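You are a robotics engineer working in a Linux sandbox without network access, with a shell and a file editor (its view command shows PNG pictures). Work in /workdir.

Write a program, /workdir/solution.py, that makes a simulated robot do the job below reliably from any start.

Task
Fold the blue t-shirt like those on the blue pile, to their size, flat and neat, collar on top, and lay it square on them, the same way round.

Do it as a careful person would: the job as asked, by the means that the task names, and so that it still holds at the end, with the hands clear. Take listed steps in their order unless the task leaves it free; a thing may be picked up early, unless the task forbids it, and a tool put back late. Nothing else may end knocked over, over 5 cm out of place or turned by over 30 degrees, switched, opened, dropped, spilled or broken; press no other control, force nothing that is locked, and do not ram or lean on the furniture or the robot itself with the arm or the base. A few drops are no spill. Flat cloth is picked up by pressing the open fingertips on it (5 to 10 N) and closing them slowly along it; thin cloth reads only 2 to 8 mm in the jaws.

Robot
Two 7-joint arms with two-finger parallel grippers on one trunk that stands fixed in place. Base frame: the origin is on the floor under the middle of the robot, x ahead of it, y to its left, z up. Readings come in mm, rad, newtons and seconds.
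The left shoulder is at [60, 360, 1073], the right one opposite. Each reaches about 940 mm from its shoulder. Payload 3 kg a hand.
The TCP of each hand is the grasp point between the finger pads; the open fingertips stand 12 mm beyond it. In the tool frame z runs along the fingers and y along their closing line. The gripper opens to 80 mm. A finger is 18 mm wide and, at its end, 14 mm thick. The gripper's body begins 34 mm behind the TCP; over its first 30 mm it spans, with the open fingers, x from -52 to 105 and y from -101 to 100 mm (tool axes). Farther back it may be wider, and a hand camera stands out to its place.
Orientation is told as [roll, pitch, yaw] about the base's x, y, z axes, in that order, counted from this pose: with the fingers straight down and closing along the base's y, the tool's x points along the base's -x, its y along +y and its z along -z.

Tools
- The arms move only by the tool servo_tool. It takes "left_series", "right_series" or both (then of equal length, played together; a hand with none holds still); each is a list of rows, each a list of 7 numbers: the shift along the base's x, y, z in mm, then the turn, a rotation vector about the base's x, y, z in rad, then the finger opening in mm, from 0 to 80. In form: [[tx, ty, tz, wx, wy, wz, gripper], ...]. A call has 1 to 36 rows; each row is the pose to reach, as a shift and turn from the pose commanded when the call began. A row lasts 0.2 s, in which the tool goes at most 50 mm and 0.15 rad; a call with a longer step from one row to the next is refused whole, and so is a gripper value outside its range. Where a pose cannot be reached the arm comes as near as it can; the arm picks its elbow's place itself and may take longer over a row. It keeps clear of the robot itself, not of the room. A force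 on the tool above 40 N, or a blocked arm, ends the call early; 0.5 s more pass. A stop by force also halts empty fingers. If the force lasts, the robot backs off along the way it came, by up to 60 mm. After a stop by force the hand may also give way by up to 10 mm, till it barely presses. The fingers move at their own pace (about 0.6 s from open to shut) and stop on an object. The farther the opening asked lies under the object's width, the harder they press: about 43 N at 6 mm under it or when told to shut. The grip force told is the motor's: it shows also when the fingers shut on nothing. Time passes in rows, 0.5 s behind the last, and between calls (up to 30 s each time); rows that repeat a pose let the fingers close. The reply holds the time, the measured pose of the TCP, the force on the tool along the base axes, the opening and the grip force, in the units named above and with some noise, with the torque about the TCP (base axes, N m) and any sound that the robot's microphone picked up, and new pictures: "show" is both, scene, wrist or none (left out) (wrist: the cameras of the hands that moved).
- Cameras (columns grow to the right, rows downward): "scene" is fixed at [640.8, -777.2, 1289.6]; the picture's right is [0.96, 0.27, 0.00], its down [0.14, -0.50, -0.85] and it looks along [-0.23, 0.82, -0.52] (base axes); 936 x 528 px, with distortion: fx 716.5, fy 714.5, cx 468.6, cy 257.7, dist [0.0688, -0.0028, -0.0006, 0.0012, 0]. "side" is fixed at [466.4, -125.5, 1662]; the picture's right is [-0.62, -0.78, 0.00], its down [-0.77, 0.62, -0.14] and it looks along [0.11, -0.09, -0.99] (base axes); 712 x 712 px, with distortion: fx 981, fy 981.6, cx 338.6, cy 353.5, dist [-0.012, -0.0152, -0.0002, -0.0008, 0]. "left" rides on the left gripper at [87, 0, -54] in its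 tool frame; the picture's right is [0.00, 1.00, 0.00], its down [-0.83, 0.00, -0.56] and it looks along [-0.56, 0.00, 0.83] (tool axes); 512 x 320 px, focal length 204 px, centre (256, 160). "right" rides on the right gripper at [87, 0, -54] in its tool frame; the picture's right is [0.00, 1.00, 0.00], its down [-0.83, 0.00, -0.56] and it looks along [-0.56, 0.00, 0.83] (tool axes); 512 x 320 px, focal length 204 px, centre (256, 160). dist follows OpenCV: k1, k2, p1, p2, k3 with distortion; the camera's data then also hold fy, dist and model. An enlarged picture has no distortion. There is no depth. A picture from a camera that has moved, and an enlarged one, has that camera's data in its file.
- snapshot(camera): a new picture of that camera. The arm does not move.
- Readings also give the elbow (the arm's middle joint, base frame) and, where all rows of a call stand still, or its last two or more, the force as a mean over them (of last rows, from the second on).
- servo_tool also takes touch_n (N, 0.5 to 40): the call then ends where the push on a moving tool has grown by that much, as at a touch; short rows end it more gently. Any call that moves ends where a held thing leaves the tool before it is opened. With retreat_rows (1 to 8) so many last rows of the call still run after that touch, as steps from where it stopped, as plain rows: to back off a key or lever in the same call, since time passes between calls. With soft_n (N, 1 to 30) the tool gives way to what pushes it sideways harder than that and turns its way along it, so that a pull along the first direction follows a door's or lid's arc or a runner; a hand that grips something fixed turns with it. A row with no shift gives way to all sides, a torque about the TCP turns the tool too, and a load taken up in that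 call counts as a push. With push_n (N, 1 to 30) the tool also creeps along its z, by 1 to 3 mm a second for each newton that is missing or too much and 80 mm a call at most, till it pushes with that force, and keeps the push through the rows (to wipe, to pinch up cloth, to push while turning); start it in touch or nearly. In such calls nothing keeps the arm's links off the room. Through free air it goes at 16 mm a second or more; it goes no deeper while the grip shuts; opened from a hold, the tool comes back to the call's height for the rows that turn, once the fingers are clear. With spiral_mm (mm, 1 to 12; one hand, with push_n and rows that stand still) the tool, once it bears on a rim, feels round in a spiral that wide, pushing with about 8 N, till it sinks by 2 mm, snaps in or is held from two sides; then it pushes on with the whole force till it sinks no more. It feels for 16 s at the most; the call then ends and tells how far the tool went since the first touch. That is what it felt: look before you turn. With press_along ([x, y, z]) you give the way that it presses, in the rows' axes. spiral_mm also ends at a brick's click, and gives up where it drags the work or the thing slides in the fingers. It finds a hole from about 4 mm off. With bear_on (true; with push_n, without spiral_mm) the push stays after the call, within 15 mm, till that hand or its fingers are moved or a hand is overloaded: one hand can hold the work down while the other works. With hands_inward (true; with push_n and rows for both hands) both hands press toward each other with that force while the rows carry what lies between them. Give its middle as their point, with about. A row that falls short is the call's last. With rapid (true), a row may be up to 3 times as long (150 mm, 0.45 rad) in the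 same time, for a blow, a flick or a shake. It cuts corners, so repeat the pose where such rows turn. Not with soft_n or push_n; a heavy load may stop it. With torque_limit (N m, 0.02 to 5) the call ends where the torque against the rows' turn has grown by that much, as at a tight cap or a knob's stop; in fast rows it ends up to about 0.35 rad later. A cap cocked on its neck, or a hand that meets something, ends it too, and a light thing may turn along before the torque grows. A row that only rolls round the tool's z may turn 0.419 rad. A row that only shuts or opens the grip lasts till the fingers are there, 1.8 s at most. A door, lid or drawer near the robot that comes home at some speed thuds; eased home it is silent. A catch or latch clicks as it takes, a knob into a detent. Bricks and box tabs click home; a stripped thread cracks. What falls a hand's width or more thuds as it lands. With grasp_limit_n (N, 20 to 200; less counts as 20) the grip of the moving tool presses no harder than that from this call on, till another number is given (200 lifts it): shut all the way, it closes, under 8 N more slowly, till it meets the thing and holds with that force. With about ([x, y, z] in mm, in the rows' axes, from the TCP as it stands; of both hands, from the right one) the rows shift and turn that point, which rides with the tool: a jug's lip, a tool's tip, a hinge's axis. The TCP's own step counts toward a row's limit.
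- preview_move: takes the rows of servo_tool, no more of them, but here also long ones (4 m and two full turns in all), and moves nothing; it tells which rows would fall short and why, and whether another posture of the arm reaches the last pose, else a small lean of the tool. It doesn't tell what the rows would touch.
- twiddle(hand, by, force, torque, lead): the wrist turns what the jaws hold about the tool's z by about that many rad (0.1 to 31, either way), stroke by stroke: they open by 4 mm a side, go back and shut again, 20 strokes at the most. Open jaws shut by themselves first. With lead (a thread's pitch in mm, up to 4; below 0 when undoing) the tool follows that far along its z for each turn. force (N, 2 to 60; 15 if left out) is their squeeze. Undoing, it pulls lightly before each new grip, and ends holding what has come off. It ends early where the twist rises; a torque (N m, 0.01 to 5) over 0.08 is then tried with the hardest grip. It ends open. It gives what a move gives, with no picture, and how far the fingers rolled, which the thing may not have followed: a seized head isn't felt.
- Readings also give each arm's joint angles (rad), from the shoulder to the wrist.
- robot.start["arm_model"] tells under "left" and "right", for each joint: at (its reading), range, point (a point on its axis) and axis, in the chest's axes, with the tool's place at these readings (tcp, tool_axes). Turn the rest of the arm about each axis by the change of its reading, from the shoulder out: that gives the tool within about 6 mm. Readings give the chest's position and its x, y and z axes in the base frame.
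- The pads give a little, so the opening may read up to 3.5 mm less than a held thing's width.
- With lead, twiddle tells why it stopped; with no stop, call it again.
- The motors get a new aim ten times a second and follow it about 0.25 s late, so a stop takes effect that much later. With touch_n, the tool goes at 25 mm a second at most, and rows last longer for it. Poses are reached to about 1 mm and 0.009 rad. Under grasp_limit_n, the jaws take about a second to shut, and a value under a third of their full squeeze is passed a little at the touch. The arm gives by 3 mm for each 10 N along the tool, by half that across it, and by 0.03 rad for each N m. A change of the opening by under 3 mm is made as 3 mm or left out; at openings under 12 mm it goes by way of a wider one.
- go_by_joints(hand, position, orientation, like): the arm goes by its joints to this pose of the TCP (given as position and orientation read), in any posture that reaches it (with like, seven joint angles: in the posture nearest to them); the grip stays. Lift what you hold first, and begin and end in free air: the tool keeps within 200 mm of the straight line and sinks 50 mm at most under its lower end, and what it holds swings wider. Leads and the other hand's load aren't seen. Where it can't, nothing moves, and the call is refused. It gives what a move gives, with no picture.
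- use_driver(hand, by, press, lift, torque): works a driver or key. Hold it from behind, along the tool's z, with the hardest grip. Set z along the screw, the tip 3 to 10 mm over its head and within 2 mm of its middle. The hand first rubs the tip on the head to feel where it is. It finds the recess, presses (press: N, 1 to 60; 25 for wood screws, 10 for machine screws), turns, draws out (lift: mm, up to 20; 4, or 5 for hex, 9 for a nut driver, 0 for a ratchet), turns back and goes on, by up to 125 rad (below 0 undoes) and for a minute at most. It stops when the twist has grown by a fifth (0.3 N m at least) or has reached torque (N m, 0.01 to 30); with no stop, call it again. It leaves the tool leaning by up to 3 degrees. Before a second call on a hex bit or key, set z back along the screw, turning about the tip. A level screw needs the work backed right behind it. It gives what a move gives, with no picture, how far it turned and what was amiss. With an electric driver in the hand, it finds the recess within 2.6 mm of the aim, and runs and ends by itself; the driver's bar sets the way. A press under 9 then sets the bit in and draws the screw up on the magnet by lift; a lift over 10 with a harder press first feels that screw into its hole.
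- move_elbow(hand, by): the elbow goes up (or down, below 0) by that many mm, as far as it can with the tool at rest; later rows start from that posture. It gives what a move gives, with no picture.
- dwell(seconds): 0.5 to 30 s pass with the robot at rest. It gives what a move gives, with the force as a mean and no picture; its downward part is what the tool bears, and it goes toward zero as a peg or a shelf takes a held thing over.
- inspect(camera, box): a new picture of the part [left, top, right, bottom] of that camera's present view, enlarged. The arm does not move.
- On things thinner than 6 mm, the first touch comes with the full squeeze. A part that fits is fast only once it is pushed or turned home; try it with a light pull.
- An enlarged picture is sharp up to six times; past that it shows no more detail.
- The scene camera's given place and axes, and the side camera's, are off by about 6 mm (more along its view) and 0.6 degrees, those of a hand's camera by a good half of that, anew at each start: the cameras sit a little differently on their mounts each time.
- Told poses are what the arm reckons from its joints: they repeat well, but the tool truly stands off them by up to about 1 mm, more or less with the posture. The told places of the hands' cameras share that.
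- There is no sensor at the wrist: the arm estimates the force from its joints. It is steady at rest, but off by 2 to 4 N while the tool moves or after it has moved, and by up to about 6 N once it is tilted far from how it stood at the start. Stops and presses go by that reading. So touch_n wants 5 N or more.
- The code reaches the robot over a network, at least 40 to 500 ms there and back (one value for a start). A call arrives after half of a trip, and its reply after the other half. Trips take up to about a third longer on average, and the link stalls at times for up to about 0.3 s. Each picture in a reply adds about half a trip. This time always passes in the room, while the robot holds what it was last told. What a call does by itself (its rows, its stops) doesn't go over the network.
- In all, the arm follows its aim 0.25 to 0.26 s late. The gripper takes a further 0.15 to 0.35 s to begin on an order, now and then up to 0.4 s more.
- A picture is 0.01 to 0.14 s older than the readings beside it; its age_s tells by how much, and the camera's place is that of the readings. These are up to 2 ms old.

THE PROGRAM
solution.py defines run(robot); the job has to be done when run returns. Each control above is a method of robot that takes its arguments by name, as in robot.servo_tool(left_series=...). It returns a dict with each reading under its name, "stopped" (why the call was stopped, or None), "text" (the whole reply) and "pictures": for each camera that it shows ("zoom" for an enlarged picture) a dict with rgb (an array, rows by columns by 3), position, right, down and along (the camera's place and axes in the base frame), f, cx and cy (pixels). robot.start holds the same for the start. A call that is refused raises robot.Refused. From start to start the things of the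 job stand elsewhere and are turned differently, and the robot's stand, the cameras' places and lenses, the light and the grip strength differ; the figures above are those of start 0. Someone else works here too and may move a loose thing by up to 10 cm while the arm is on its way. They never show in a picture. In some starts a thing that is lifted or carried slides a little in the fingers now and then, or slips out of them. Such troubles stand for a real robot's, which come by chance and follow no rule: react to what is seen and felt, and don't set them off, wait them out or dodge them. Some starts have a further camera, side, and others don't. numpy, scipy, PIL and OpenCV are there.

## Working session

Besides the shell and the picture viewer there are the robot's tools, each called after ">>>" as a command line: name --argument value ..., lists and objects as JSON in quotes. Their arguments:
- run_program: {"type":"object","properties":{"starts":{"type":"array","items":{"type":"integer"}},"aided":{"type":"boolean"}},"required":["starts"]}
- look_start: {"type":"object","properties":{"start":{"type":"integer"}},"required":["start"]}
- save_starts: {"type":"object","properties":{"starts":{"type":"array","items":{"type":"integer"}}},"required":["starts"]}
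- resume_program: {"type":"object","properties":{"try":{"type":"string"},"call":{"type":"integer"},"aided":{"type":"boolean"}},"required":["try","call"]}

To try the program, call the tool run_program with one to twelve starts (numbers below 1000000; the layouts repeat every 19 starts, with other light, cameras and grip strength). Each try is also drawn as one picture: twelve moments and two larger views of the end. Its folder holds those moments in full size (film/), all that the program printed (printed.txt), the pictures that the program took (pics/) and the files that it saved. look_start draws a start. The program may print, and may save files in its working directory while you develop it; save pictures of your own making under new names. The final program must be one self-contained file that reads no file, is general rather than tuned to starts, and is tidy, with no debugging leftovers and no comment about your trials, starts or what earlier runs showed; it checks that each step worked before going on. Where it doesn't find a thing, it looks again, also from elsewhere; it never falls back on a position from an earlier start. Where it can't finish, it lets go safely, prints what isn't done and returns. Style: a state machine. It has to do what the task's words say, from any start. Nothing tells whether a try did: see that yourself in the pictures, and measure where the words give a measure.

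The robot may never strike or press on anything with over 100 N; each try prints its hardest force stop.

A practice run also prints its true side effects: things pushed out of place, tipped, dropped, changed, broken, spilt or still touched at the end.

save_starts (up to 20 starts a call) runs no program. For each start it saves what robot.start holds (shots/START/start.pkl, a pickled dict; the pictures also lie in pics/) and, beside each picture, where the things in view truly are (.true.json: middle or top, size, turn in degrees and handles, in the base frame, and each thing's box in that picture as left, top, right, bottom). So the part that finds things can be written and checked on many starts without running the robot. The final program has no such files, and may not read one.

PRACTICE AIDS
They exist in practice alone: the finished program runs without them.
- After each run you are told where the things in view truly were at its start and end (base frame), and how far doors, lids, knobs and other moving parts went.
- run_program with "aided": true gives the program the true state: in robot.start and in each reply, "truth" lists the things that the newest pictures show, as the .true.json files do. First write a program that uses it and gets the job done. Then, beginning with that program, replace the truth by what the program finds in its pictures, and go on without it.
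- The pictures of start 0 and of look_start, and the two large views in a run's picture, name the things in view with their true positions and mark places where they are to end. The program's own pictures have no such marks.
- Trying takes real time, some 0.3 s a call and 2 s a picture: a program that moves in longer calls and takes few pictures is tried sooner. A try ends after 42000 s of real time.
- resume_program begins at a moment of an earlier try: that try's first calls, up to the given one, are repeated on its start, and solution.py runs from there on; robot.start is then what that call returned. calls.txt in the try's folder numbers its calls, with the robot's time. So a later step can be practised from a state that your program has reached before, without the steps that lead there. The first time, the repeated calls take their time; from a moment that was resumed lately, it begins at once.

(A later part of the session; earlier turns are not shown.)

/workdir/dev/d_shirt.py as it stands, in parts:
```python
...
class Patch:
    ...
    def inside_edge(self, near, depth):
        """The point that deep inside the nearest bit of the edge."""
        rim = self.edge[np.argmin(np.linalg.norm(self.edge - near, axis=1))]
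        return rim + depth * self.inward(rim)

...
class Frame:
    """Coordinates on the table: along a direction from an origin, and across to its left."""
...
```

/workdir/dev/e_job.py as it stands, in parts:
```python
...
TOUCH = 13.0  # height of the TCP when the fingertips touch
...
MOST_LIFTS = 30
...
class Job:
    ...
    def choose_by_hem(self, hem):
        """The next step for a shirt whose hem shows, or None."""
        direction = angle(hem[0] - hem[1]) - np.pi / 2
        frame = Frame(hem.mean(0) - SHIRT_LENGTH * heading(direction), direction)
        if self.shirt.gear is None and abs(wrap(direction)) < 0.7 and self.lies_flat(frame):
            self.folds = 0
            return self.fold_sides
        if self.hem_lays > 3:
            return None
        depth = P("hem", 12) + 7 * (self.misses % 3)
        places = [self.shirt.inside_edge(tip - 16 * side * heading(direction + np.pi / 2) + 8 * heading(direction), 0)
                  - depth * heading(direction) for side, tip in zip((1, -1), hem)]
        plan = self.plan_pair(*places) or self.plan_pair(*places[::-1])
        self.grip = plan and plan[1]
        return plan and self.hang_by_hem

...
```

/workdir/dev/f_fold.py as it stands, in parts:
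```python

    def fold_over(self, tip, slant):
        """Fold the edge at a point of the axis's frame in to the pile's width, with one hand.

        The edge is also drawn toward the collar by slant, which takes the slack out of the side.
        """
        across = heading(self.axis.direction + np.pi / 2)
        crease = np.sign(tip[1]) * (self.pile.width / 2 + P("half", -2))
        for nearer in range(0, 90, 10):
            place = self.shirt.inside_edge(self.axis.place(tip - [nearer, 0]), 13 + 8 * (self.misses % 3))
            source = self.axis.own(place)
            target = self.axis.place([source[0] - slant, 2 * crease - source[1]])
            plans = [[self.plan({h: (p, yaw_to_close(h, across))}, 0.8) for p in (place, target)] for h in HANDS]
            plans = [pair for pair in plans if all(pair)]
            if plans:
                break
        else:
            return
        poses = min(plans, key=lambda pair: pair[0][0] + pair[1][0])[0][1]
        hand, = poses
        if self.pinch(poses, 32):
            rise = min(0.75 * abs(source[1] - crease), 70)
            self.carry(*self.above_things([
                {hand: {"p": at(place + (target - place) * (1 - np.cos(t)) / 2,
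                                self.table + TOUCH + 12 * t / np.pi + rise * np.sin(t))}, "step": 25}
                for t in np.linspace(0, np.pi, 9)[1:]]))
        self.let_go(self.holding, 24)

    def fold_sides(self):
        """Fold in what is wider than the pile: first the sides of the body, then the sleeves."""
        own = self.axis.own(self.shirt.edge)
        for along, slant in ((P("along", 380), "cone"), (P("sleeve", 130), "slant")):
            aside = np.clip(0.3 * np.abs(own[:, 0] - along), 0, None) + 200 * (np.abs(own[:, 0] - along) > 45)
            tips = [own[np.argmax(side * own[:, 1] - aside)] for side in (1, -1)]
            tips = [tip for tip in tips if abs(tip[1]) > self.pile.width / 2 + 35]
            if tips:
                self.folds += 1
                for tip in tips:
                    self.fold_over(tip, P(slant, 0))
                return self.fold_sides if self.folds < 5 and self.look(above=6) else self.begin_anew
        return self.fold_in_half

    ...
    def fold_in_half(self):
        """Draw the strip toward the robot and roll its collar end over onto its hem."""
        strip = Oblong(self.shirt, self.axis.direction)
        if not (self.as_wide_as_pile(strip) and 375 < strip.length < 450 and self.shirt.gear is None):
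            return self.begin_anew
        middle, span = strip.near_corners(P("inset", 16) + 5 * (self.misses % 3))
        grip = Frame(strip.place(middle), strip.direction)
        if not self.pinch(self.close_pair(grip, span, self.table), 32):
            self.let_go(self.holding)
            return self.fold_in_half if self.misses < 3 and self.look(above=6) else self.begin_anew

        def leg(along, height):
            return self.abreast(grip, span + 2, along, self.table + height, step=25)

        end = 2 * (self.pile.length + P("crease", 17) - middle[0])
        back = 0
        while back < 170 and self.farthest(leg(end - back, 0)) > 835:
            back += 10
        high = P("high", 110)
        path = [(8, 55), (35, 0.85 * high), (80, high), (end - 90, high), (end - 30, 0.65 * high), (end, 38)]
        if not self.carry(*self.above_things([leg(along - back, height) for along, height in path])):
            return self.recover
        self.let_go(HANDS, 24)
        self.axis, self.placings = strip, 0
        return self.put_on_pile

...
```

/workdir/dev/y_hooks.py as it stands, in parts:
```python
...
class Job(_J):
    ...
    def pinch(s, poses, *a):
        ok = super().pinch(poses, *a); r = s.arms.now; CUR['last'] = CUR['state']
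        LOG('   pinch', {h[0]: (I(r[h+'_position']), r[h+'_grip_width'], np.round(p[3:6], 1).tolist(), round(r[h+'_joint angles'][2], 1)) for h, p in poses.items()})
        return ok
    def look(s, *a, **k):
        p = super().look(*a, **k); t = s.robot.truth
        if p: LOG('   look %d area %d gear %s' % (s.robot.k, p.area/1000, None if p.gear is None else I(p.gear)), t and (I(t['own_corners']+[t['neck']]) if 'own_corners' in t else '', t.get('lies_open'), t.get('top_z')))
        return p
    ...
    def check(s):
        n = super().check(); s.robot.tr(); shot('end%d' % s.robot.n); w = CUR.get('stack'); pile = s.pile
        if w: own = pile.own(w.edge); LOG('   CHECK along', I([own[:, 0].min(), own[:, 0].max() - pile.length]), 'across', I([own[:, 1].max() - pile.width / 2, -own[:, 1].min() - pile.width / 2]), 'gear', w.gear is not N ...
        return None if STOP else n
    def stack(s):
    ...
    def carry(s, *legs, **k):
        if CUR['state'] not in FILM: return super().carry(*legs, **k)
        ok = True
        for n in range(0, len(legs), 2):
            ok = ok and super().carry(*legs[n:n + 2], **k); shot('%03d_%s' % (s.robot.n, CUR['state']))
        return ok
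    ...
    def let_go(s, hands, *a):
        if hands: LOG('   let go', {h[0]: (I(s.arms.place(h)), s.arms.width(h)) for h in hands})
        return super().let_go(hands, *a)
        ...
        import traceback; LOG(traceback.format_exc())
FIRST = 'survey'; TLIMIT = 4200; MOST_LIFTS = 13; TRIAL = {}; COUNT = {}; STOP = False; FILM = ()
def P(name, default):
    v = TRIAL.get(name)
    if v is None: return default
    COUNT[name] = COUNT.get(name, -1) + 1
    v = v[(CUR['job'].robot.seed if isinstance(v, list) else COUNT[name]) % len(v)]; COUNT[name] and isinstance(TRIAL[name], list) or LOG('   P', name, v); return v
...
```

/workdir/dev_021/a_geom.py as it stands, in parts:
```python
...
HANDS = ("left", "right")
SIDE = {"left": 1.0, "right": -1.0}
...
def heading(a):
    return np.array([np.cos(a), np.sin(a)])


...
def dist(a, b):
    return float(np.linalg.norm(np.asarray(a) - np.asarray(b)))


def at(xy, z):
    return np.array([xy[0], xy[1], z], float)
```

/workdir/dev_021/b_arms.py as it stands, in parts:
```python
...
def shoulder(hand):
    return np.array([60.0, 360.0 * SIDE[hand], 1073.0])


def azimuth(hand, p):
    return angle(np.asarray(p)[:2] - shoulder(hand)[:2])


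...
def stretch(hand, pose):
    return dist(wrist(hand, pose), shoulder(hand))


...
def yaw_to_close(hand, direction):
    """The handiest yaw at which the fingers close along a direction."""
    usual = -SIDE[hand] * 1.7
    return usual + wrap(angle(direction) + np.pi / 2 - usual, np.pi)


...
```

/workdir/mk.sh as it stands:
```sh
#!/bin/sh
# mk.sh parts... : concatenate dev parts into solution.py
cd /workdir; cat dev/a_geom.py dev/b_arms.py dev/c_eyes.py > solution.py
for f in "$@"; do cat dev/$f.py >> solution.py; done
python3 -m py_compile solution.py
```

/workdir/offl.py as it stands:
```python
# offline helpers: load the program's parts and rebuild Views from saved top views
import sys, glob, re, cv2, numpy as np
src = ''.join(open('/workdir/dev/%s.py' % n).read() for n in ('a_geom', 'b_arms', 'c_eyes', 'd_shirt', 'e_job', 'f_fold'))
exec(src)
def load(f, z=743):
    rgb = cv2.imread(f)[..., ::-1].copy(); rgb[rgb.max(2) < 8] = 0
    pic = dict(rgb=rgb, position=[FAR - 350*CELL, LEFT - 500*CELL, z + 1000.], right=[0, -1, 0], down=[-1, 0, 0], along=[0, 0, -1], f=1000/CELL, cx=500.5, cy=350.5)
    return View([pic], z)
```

View /workdir/v/a.jpg

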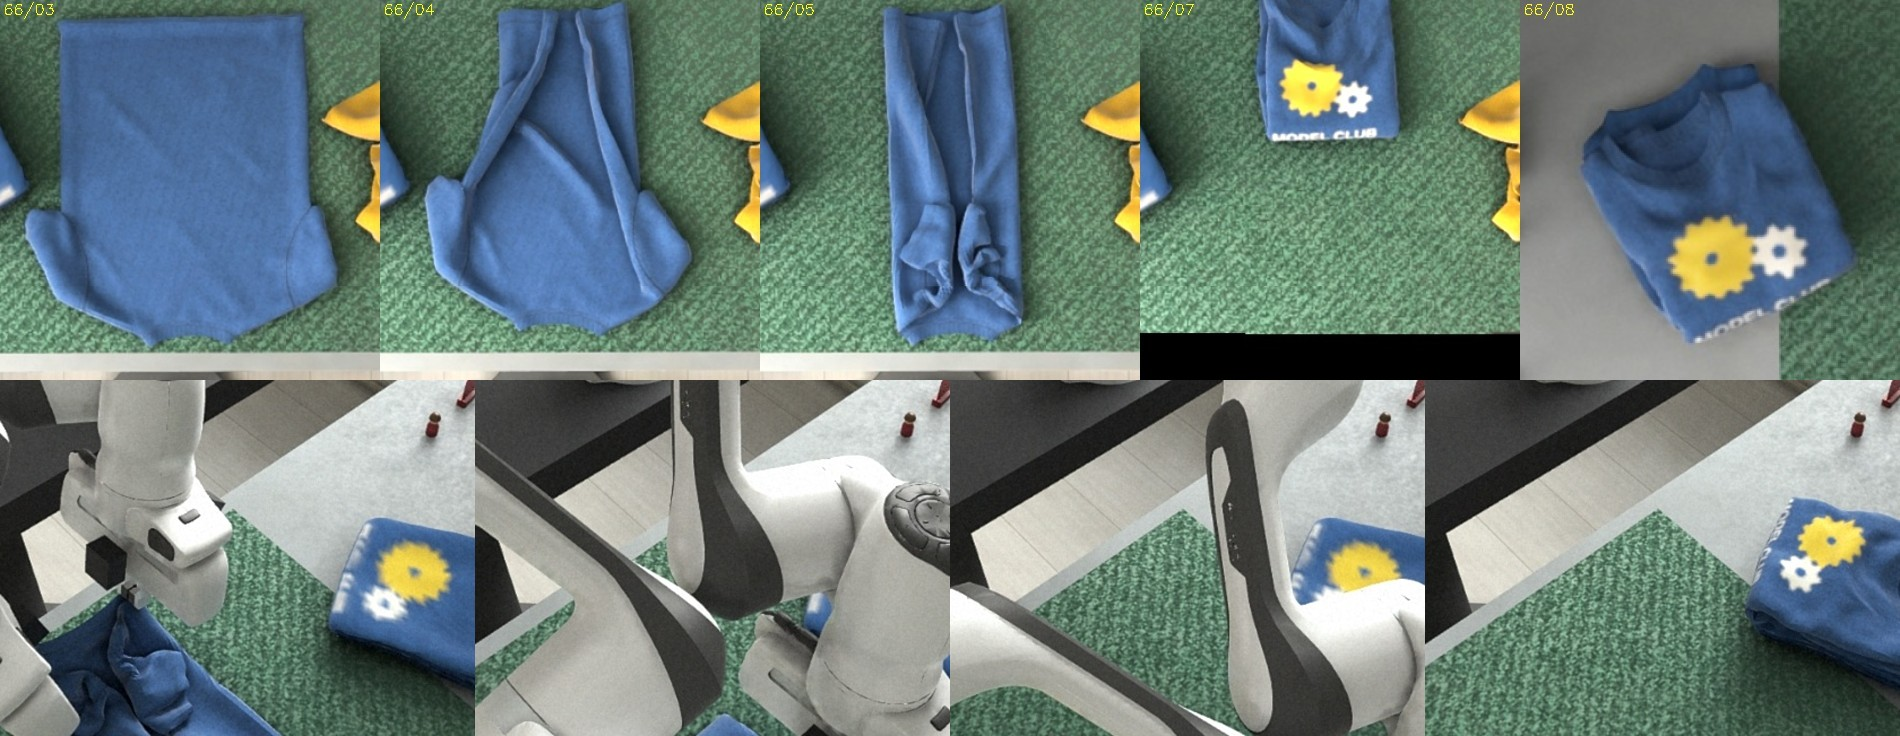

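View /workdir/runs/024_start66/film.png

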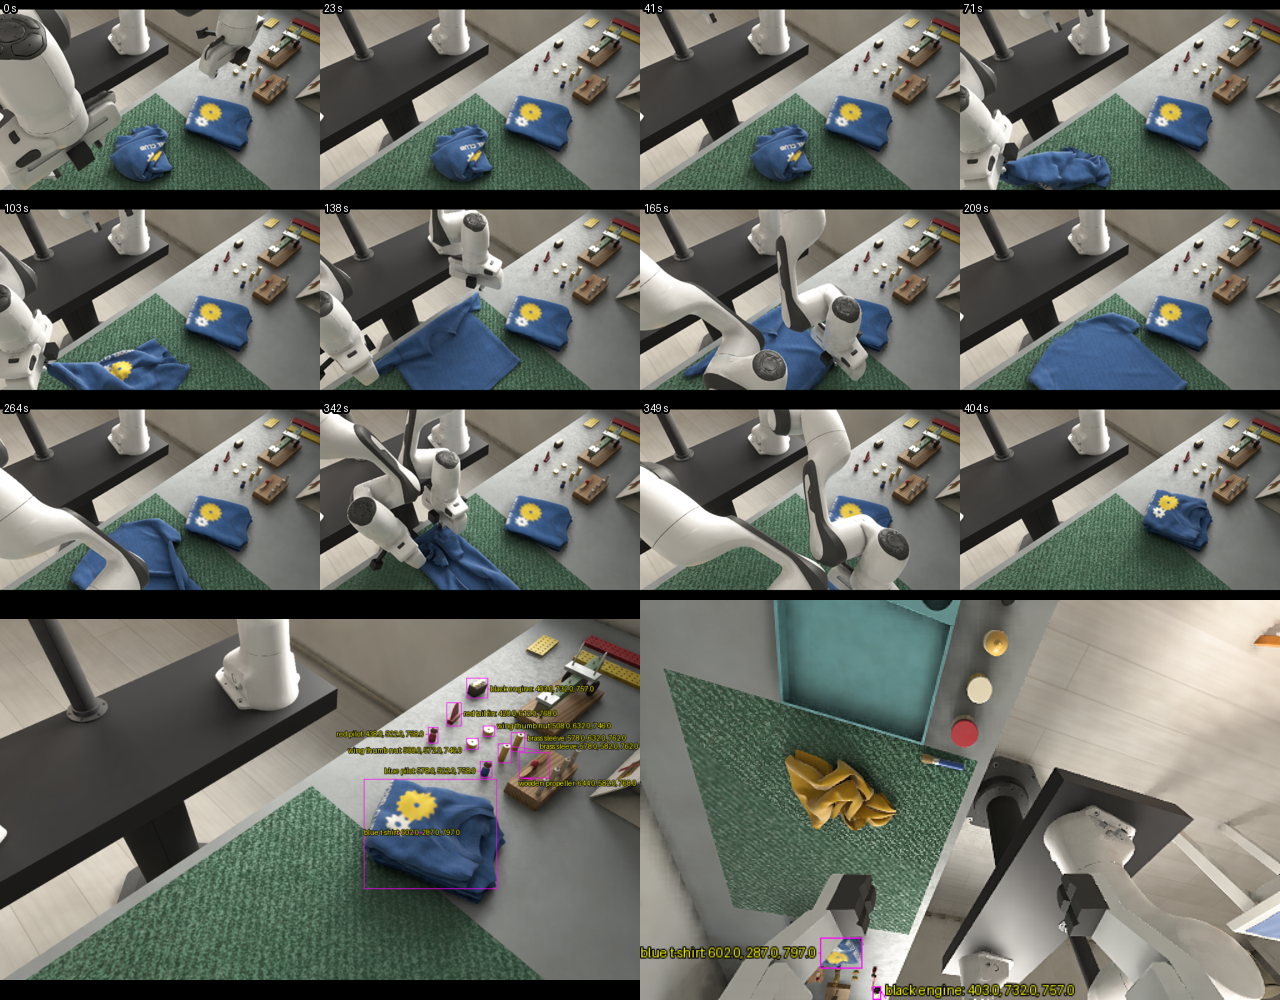

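```bash
cd /workdir; cat > ed.py <<'E'
def sub(f, a, b):
    f = '/workdir/dev/%s.py' % f; s = open(f).read(); assert s.count(a) == 1, (f, a, s.count(a)); open(f, 'w').write(s.replace(a, b))
E
python3 - <<'E'
from ed import sub
sub('f_fold', '''
    def fold_over(self, tip, slant):''', '''
    def side_tips(self, along):
        """The outermost point of each side near that far along the axis, in the axis's frame."""
        own = self.axis.own(self.shirt.edge)
        aside = 0.8 * np.abs(own[:, 0] - along)
        return [own[np.argmax(side * own[:, 1] - aside)] for side in (1, -1)]

    def free_sleeves(self):
        """Roll out sleeves that lie tucked under themselves."""
        across = heading(self.axis.direction + np.pi / 2)
        grips = {h: (self.shirt.inside_edge(self.axis.place(tip), 13), yaw_to_close(h, across))
                 for h, tip in zip(HANDS, self.side_tips(115)) if abs(tip[1]) < 222}
        plan = grips and self.plan(grips, 0.8)
        if not plan:
            return self.fold_sides
        if self.pinch(plan[1], 32):
            for hand, (place, _) in grips.items():
                self.carry(*({hand: {"p": at(place - SIDE[hand] * inward * across, self.table + TOUCH + up)}, "step": 20}
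                             for inward, up in P("roll", None)))
        self.let_go(self.holding, 32)
        self.misses = 0
        return self.fold_sides if self.look() else self.begin_anew

    def fold_over(self, tip, slant):''')
sub('f_fold', '''        own = self.axis.own(self.shirt.edge)
        for along, slant in ((P("along", 380), "cone"), (P("sleeve", 130), "slant")):
            aside = np.clip(0.3 * np.abs(own[:, 0] - along), 0, None) + 200 * (np.abs(own[:, 0] - along) > 45)
            tips = [own[np.argmax(side * own[:, 1] - aside)] for side in (1, -1)]
            tips = [tip for tip in tips if abs(tip[1]) > self.pile.width / 2 + 35]
''', '''        for along, slant in ((P("along", 380), "cone"), (P("sleeve", 135), "slant")):
            tips = [tip for tip in self.side_tips(along) if abs(tip[1]) > self.pile.width / 2 + 35]
''')
sub('f_fold', 'P("half", -2)', 'P("half", 3)')
sub('f_fold', 'P("crease", 17)', 'P("crease", 32)')
sub('f_fold', 'abs(source[1] - crease), 70)', 'abs(source[1] - crease), 90)')
sub('e_job', '''            self.folds = 0
            return self.fold_sides''', '''            self.folds = 0
            return self.free_sleeves''')
sub('y_hooks', "return None if STOP else n", "COUNT['checks'] = COUNT.get('checks', 0) + 1\n        return None if STOP and COUNT['checks'] >= CHECKS else n")
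sub('y_hooks', "FILM = ()", "FILM = (); CHECKS = 1")
E
cat > dev/z_exp.py <<'E'
STOP = 2; TLIMIT = 2400; MOST_LIFTS = 24; CHECKS = 2
TRIAL = {'slant': (35, 25), 'broad': [90], 'beyond': (0, 24), 'roll': (((10, 30), (30, 55), (55, 25), (70, 6), (30, 4), (-5, 4)), ((15, 35), (45, 70), (80, 25), (95, 6), (30, 4), (-5, 4)))}
E
./mk.sh d_shirt e_job f_fold x_dev y_hooks z_exp; python3 fake.py /tmp/syn 4 4 4 5 5 6 7 7 7 7| cut -c1-200 | tail -42
```

```text
   pile ([624, 309], '-63.1', [179, 217], '0.90') top 780 table 740 edge 336
   pile ([629, 308], '-62.9', [188, 227], '0.90') top 756 table 740 edge 336
[3/39 #19] assess
   look 3 area 136 gear None None
   flat True fit 0.91 ([365, -31], np.float64(0.03))
[4/43 #23] free_sleeves
   pinch {'l': ([477, 163, 753], 3.0, [-3.1, -0.0, -0.0], 0), 'r': ([487, -218, 753], 3.0, [3.2, 0.2, 0.0], 0)}
   P roll ((10, 30), (30, 55), (55, 25), (70, 6), (30, 4), (-5, 4))
   P roll ((15, 35), (45, 70), (80, 25), (95, 6), (30, 4), (-5, 4))
   let go {'r': ([487, -223, 757], 3.0), 'l': ([477, 168, 757], 3.0)}
   look 4 area 136 gear None None
[4/68 #35] fold_sides
   pinch {'l': ([739, 128, 753], 3.0, [-3.1, -0.0, -0.0], 0)}
   let go {'l': ([742, 27, 765], 3.0)}
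   pinch {'r': ([749, -167, 753], 3.0, [3.2, -0.0, -0.0], 0)}
   let go {'r': ([746, -66, 765], 3.0)}
   look 5 area 114 gear None None
[5/101 #51] fold_sides
   P slant 35
   pinch {'l': ([492, 160, 753], 3.0, [-3.1, -0.0, -0.0], 0)}
   let go {'l': ([463, -21, 765], 3.0)}
   P slant 25
   pinch {'l': ([503, -214, 753], 3.0, [-3.1, 0.2, 0.0], 0)}
   let go {'l': ([473, -36, 765], 3.0)}
   look 6 area 76 gear None None
[6/136 #67] fold_sides
[6/136 #67] fold_in_half
   oblong L 425 W 183 B 185 fill 0.98 [365, -31] 0.03 91/-91 92/-91 92/-92 91/-92 91/-91 91/-91 91/-92 gear False
   P broad 90
   pinch {'l': ([397, 45, 753], 3.0, [-1.5, 0.0, -0.2], 0), 'r': ([402, -105, 753], 3.0, [1.6, -0.0, 0.2], 0)}
   let go {'l': ([838, 60, 778], 3.0), 'r': ([843, -92, 778], 3.0)}
[6/157 #74] put_on_pile
   pile ([629, 308], '-62.9', [188, 227], '0.90') top 756 table 740 edge 336
   look 8 area 40 gear [593, -9] None
   oblong L 227 W 180 B 182 fill 1.00 [515, -26] 0.03 91/-90 90/-90 90/-90 90/-90 90/-90 89/-90 90/-91 gear [79, 15]
   pinch {'l': ([533, 45, 753], 3.0, [-1.5, 0.0, -0.2], 0), 'r': ([538, -96, 753], 3.0, [1.6, -0.0, 0.2], 0)}
   let go {'l': ([511, 330, 782], 3.0), 'r': ([577, 200, 782], 3.0)}
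[7/190 #90] check
   P beyond 0
REPORT Done: the shirt lies folded on the pile.
   CHECK along [4, -4] across [-1, -2] gear [0, -1]
```

```bash
cd /workdir; sed -i "s/'beyond': (0, 24)/'beyond': (-50, 24)/" dev/z_exp.py; ./mk.sh d_shirt e_job f_fold x_dev y_hooks z_exp
```

```text
(no output)
```

>>> resume_program --try "021_start66" --call 71 --aided true

```text
start 66: the program ran to its end; ended at 509 s after 118 calls; force stops 0; side effects: none; picture: runs/025_start66/film.png
truly, at the start (base frame, mm): blue t-shirt middle [538.0, 11.0, 762.0], its own corners (two of the hem, then the upper outer ends) [[488.0, -14.0, 743.0], [542.0, 17.0, 742.0], [573.0, -50.0, 741.0], [490.0, 125.0, 742.0]], the middle of its top edge [583.0, 48.0, 742.0], 22% lying open; folded blue t-shirt middle [628.0, 299.0, 771.0], turned -63.0 degrees; folded blue t-shirt middle [635.0, 304.0, 750.0], turned -66.0 degrees; yellow cloth middle [605.0, -317.0, 761.0], its own corners [[540.0, -256.0, 741.0], [494.0, -318.0, 761.0], [712.0, -394.0, 743.0], [651.0, -205.0, 743.0]], 24% lying open; wing strut middle [690.0, 525.0, 792.0], turned -90.0 degrees; blue pilot middle [578.0, 522.0, 758.0], turned -90.0 degrees; wing strut middle [690.0, 563.0, 792.0], turned -90.0 degrees; wooden propeller middle [644.0, 582.0, 768.0], turned -90.0 degrees; brass sleeve middle [578.0, 582.0, 762.0], turned -90.0 degrees; wing strut middle [690.0, 601.0, 792.0], turned -90.0 degrees; strut block middle [668.0, 582.0, 755.0], turned -90.0 degrees; wing thumb nut middle [508.0, 572.0, 746.0], turned -90.0 degrees; wing strut middle [690.0, 639.0, 792.0], turned -90.0 degrees; brass sleeve middle [578.0, 632.0, 762.0], turned -90.0 degrees
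truly, at the end (base frame, mm): blue t-shirt middle [727.0, -22.0, 755.0], its own corners (two of the hem, then the upper outer ends) [[816.0, -16.0, 749.0], [805.0, -49.0, 749.0], [760.0, 4.0, 750.0], [747.0, -8.0, 751.0]], the middle of its top edge [825.0, -12.0, 750.0], 24% lying open; red tail fin middle [428.0, 612.0, 768.0], turned -82.0 degrees; red pilot middle [438.0, 522.0, 758.0], turned -90.0 degrees; wing thumb nut middle [508.0, 572.0, 746.0], turned -90.0 degrees; wing thumb nut middle [508.0, 632.0, 746.0], turned -90.0 degrees; brass sleeve middle [578.0, 582.0, 762.0], turned -90.0 degrees; brass sleeve middle [578.0, 632.0, 762.0], turned -90.0 degrees; black engine middle [403.0, 732.0, 757.0], turned -96.0 degrees; blue pilot middle [578.0, 522.0, 758.0], turned -90.0 degrees; wooden propeller middle [644.0, 582.0, 768.0], turned -90.0 degrees
```

```bash
cd /workdir; cut -c1-290 runs/025_*/log.txt; N=10 W=380 python3 fold.py 025 66; python3 -c "
import cv2,numpy as np
a=cv2.imread('v/a.jpg'); cv2.imwrite('v/a.jpg',np.vstack([a[:,:1900],a[:,1900:]]),[1,90])"
```

```text
[0/186 #0] survey
[13/205 #7] find_pile
   pile ([628, 297], '-63.5', [181, 218], '0.92') top 779 table 739 edge 338
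   pile ([629, 296], '-63.1', [180, 218], '0.92') top 779 table 739 edge 338
[28/223 #18] assess
   look 3 area 138 gear None ([[787, 145, 742], [803, -177, 746], [480, -174, 741], [507, 136, 741], [381, -24, 742]], 0.92, 768.0)
   flat True fit 0.86 ([365, -29], np.float64(0.03))
[33/228 #22] free_sleeves
   pinch {'l': ([481, 156, 756], 3.8, [-3.1, -0.0, -0.0], -0.1), 'r': ([482, -204, 759], 5.5, [3.2, 0.2, 0.0], -0.3)}
   P roll ((10, 30), (30, 55), (55, 25), (70, 6), (30, 4), (-5, 4))
   P roll ((15, 35), (45, 70), (80, 25), (95, 6), (30, 4), (-5, 4))
   let go {'r': ([482, -210, 756], 5.3), 'l': ([481, 162, 756], 3.8)}
   look 4 area 139 gear None ([[791, 147, 742], [793, -175, 747], [473, -252, 756], [507, 197, 749], [384, -18, 742]], 0.93, 764.0)
[305/270 #34] fold_sides
   pinch {'l': ([742, 131, 755], 2.9, [-3.1, -0.0, -0.0], -0.1)}
   let go {'l': ([744, 17, 764], 2.9)}
   pinch {'r': ([750, -164, 755], 2.2, [3.2, -0.0, -0.0], 0.1)}
   let go {'r': ([746, -60, 764], 2.2)}
   look 5 area 107 gear None ([[791, 25, 770], [794, -56, 756], [516, -230, 756], [525, 201, 749], [389, -16, 745]], 0.73, 776.0)
[493/316 #50] fold_sides
   P slant 35
   pinch {'l': ([502, 171, 754], 2.4, [-3.1, -0.0, -0.0], -0.1)}
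   let go {'l': ([473, -38, 764], 2.4)}
   P slant 25
   pinch {'l': ([515, -224, 756], 2.4, [-3.5, 0.2, -0.1], -0.1)}
   let go {'l': ([484, -13, 764], 2.4)}
   look 6 area 75 gear None ([[787, 1, 767], [794, -46, 755], [482, -4, 771], [482, -22, 756], [381, -28, 742]], 0.5, 790.0)
[679/360 #66] fold_sides
[679/360 #66] fold_in_half
   oblong L 437 W 181 B 186 fill 0.95 [365, -41] 0.05 84/-88 85/-92 87/-91 89/-90 92/-89 92/-90 90/-90 gear False
   P broad 90
   pinch {'l': ([394, 30, 758], 6.0, [-1.5, 0.0, -0.2], 0.3), 'r': ([401, -110, 757], 4.6, [1.6, -0.0, 0.2], 0.4)}
   let go {'l': ([828, 55, 777], 5.3), 'r': ([836, -89, 777], 3.8)}
[877/395 #73] put_on_pile
   pile ([629, 295], '-63.0', [179, 219], '0.92') top 779 table 739 edge 338
   look 8 area 35 gear [727, 4] ([[835, -3, 750], [831, -51, 748], [766, 22, 748], [759, 1, 751], [854, -4, 743]], 0.26, 774.0)
   oblong L 218 W 184 B 185 fill 0.88 [646, -20] -0.00 92/-92 92/-92 92/-92 91/-91 91/-90 90/-90 88/-82 gear [81, 24]
   !! #86 stopped in row 8 (left hand): the held thing left the tool; the commanded pose is now the measured one
   pinch {'l': ([678, 51, 762], 8.4, [-1.6, -0.0, -0.2], 0.2), 'r': ([677, -92, 760], 8.9, [1.6, 0.0, 0.2], 0.3)}
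   let go {'l': ([522, 325, 805], 7.9), 'r': ([590, 192, 805], 8.4)}
[1546/451 #90] check
   P beyond -50
   truth [[669, 323, 791], [674, 303, 791], [610, 316, 791], [607, 299, 792], [688, 332, 784]] {'centre': [603.0, 282.0, 797.0], 'corners': [[486.0, 321.0, 808.0], [566.0, 168.0, 805.0], [726.0, 235.0, 784.0], [651.0, 405.0, 795.0]], 'top_z': 825.0, 'lies_open': 0.25}
   CHECK along [-11, -6] across [2, 14] gear [-13, 6]
[1562/456 #95] take_back
   !! #100 stopped in row 7 (right hand): the held thing left the tool; the commanded pose is now the measured one
   pinch {'l': ([526, 323, 802], 10.3, [-1.1, 0.1, -0.2], 0.2), 'r': ([591, 195, 803], 11.3, [2.0, -0.1, 0.2], 0.4)}
   let go {'l': ([676, 55, 765], 9.6), 'r': ([675, -95, 765], 10.8)}
[2310/491 #104] put_on_pile
   pile ([633, 299], '-62.3', [180, 216], '0.93') top 779 table 739 edge 338
   look 11 area 32 gear [706, 2] ([[816, -16, 749], [805, -49, 749], [760, 4, 750], [747, -8, 751], [825, -12, 750]], 0.24, 786.0)
   oblong L 189 W 193 B 198 fill 0.89 [643, -23] -0.03 94/-91 94/-93 94/-94 96/-97 97/-98 99/-98 100/-96 gear [61, 27]
   elbow right [ 0.3 -0.4  0.5  2.2 -0.2  1.  -2.2]
   look 12 area 33 gear [715, 2] ([[816, -16, 749], [805, -49, 749], [760, 4, 750], [747, -8, 751], [825, -12, 750]], 0.24, 786.0)
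   truth [[816, -16, 749], [805, -49, 749], [760, 4, 750], [747, -8, 751], [825, -12, 750]] {'centre': [727.0, -22.0, 755.0], 'corners': [[652.0, 66.0, 749.0], [654.0, -104.0, 758.0], [809.0, -126.0, 744.0], [820.0, 74.0, 752.0]], 'top_z': 786.0, 'lies_open': 0.24}
```

View /workdir/v/a.jpg

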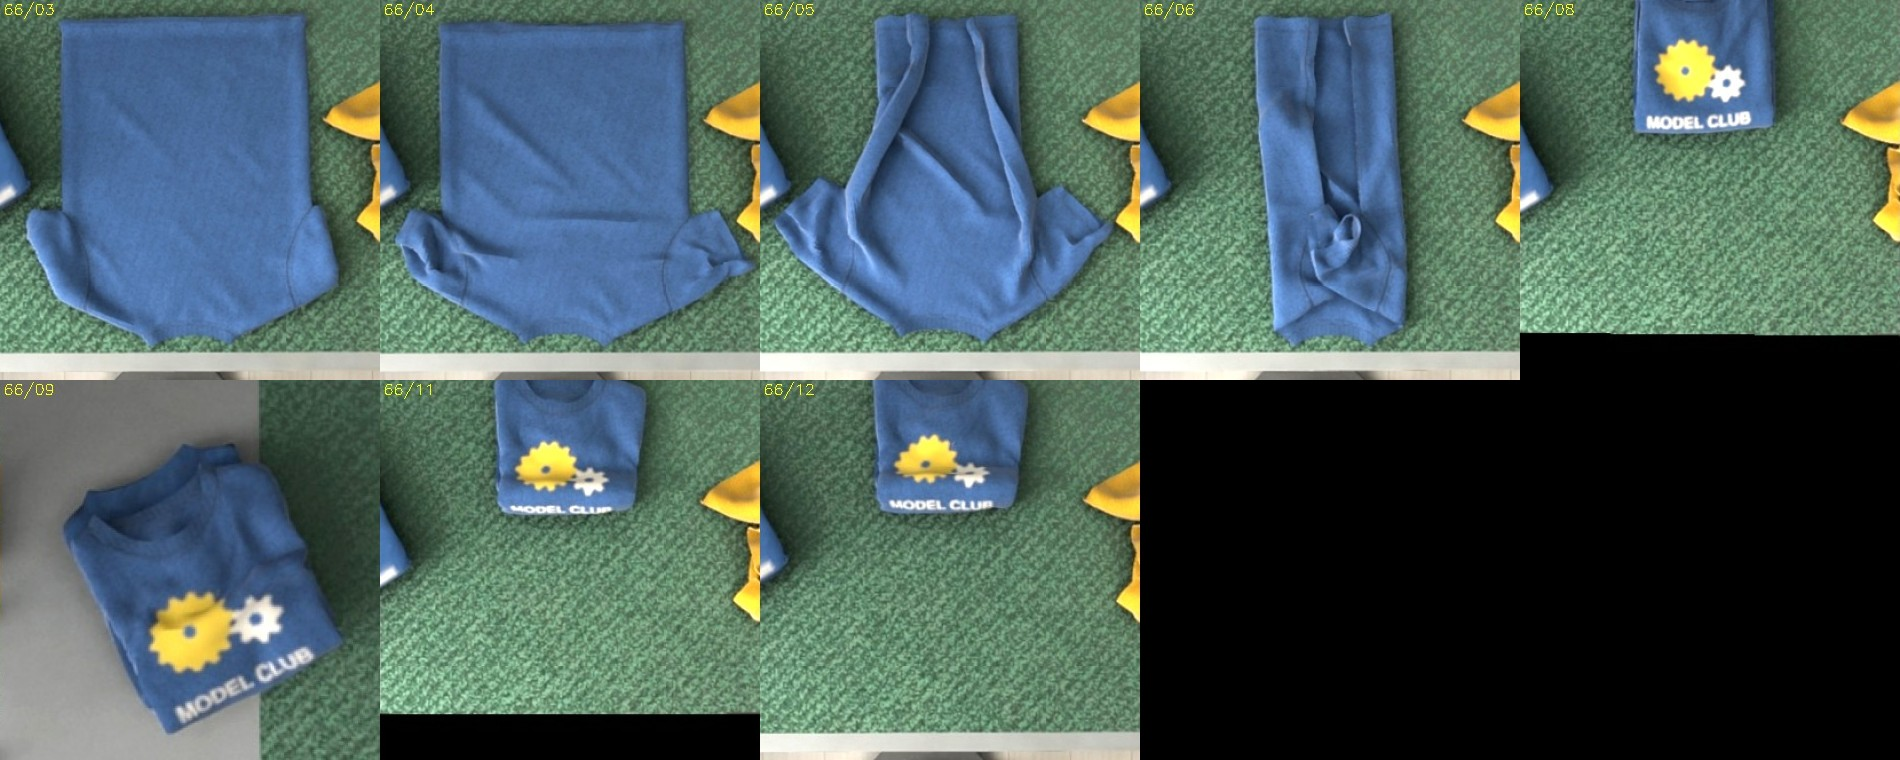

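```bash
cd /workdir
ls shots | head -30 | tr '\n' ' '; python3 - <<'E'
exec(open('/workdir/offl.py').read())
import json,os
for s in range(19):
    fs=glob.glob('/workdir/shots/%d/pics/*.true.json'%s)+glob.glob('/workdir/shots/%d/*.true.json'%s)
    best=None
    for f in fs:
        J=json.load(open(f)); J=J if isinstance(J,list) else J.get('things',J)
        for t in J:
            if t['name']=='folded blue t-shirt':
                m=t.get('middle') or t.get('centre')
                if best is None or m[2]>best[0][2]: best=(m,[v for k,v in t.items() if 'turn' in k])
    if not best: print(s,'none'); continue
    m,tr=best; d=np.radians(tr[0]+90); F=Frame(m[:2],d)
    far=F.place([109,-73]); near=F.place([-66,-73]); nl=F.place([-66,73])
    print(s,m,round(np.degrees(d)),'R far %.0f near %.0f az %.0f | L near %.0f'%(dist(far,shoulder('right')[:2]),dist(near,shoulder('right')[:2]),np.degrees(azimuth('right',far)),dist(nl,shoulder('left')[:2])))
for z in (975,900,810):
  for lean in (0,.4,.6,.75,1.0):
    for r in range(700,1000,2):
        p=np.array([60+r*.74,-360+r*.673,z,2.0,*(lean*heading(.47)),0])
        if stretch('right',p)>712: break
    print(z,lean,r,end=' | ')
  print()
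E
```

```text
0 1 10 11 12 13 14 15 16 17 18 2 3 4 5 6 7 8 9 Traceback (most recent call last):
  File "<stdin>", line 13, in <module>
IndexError: list index out of range
```

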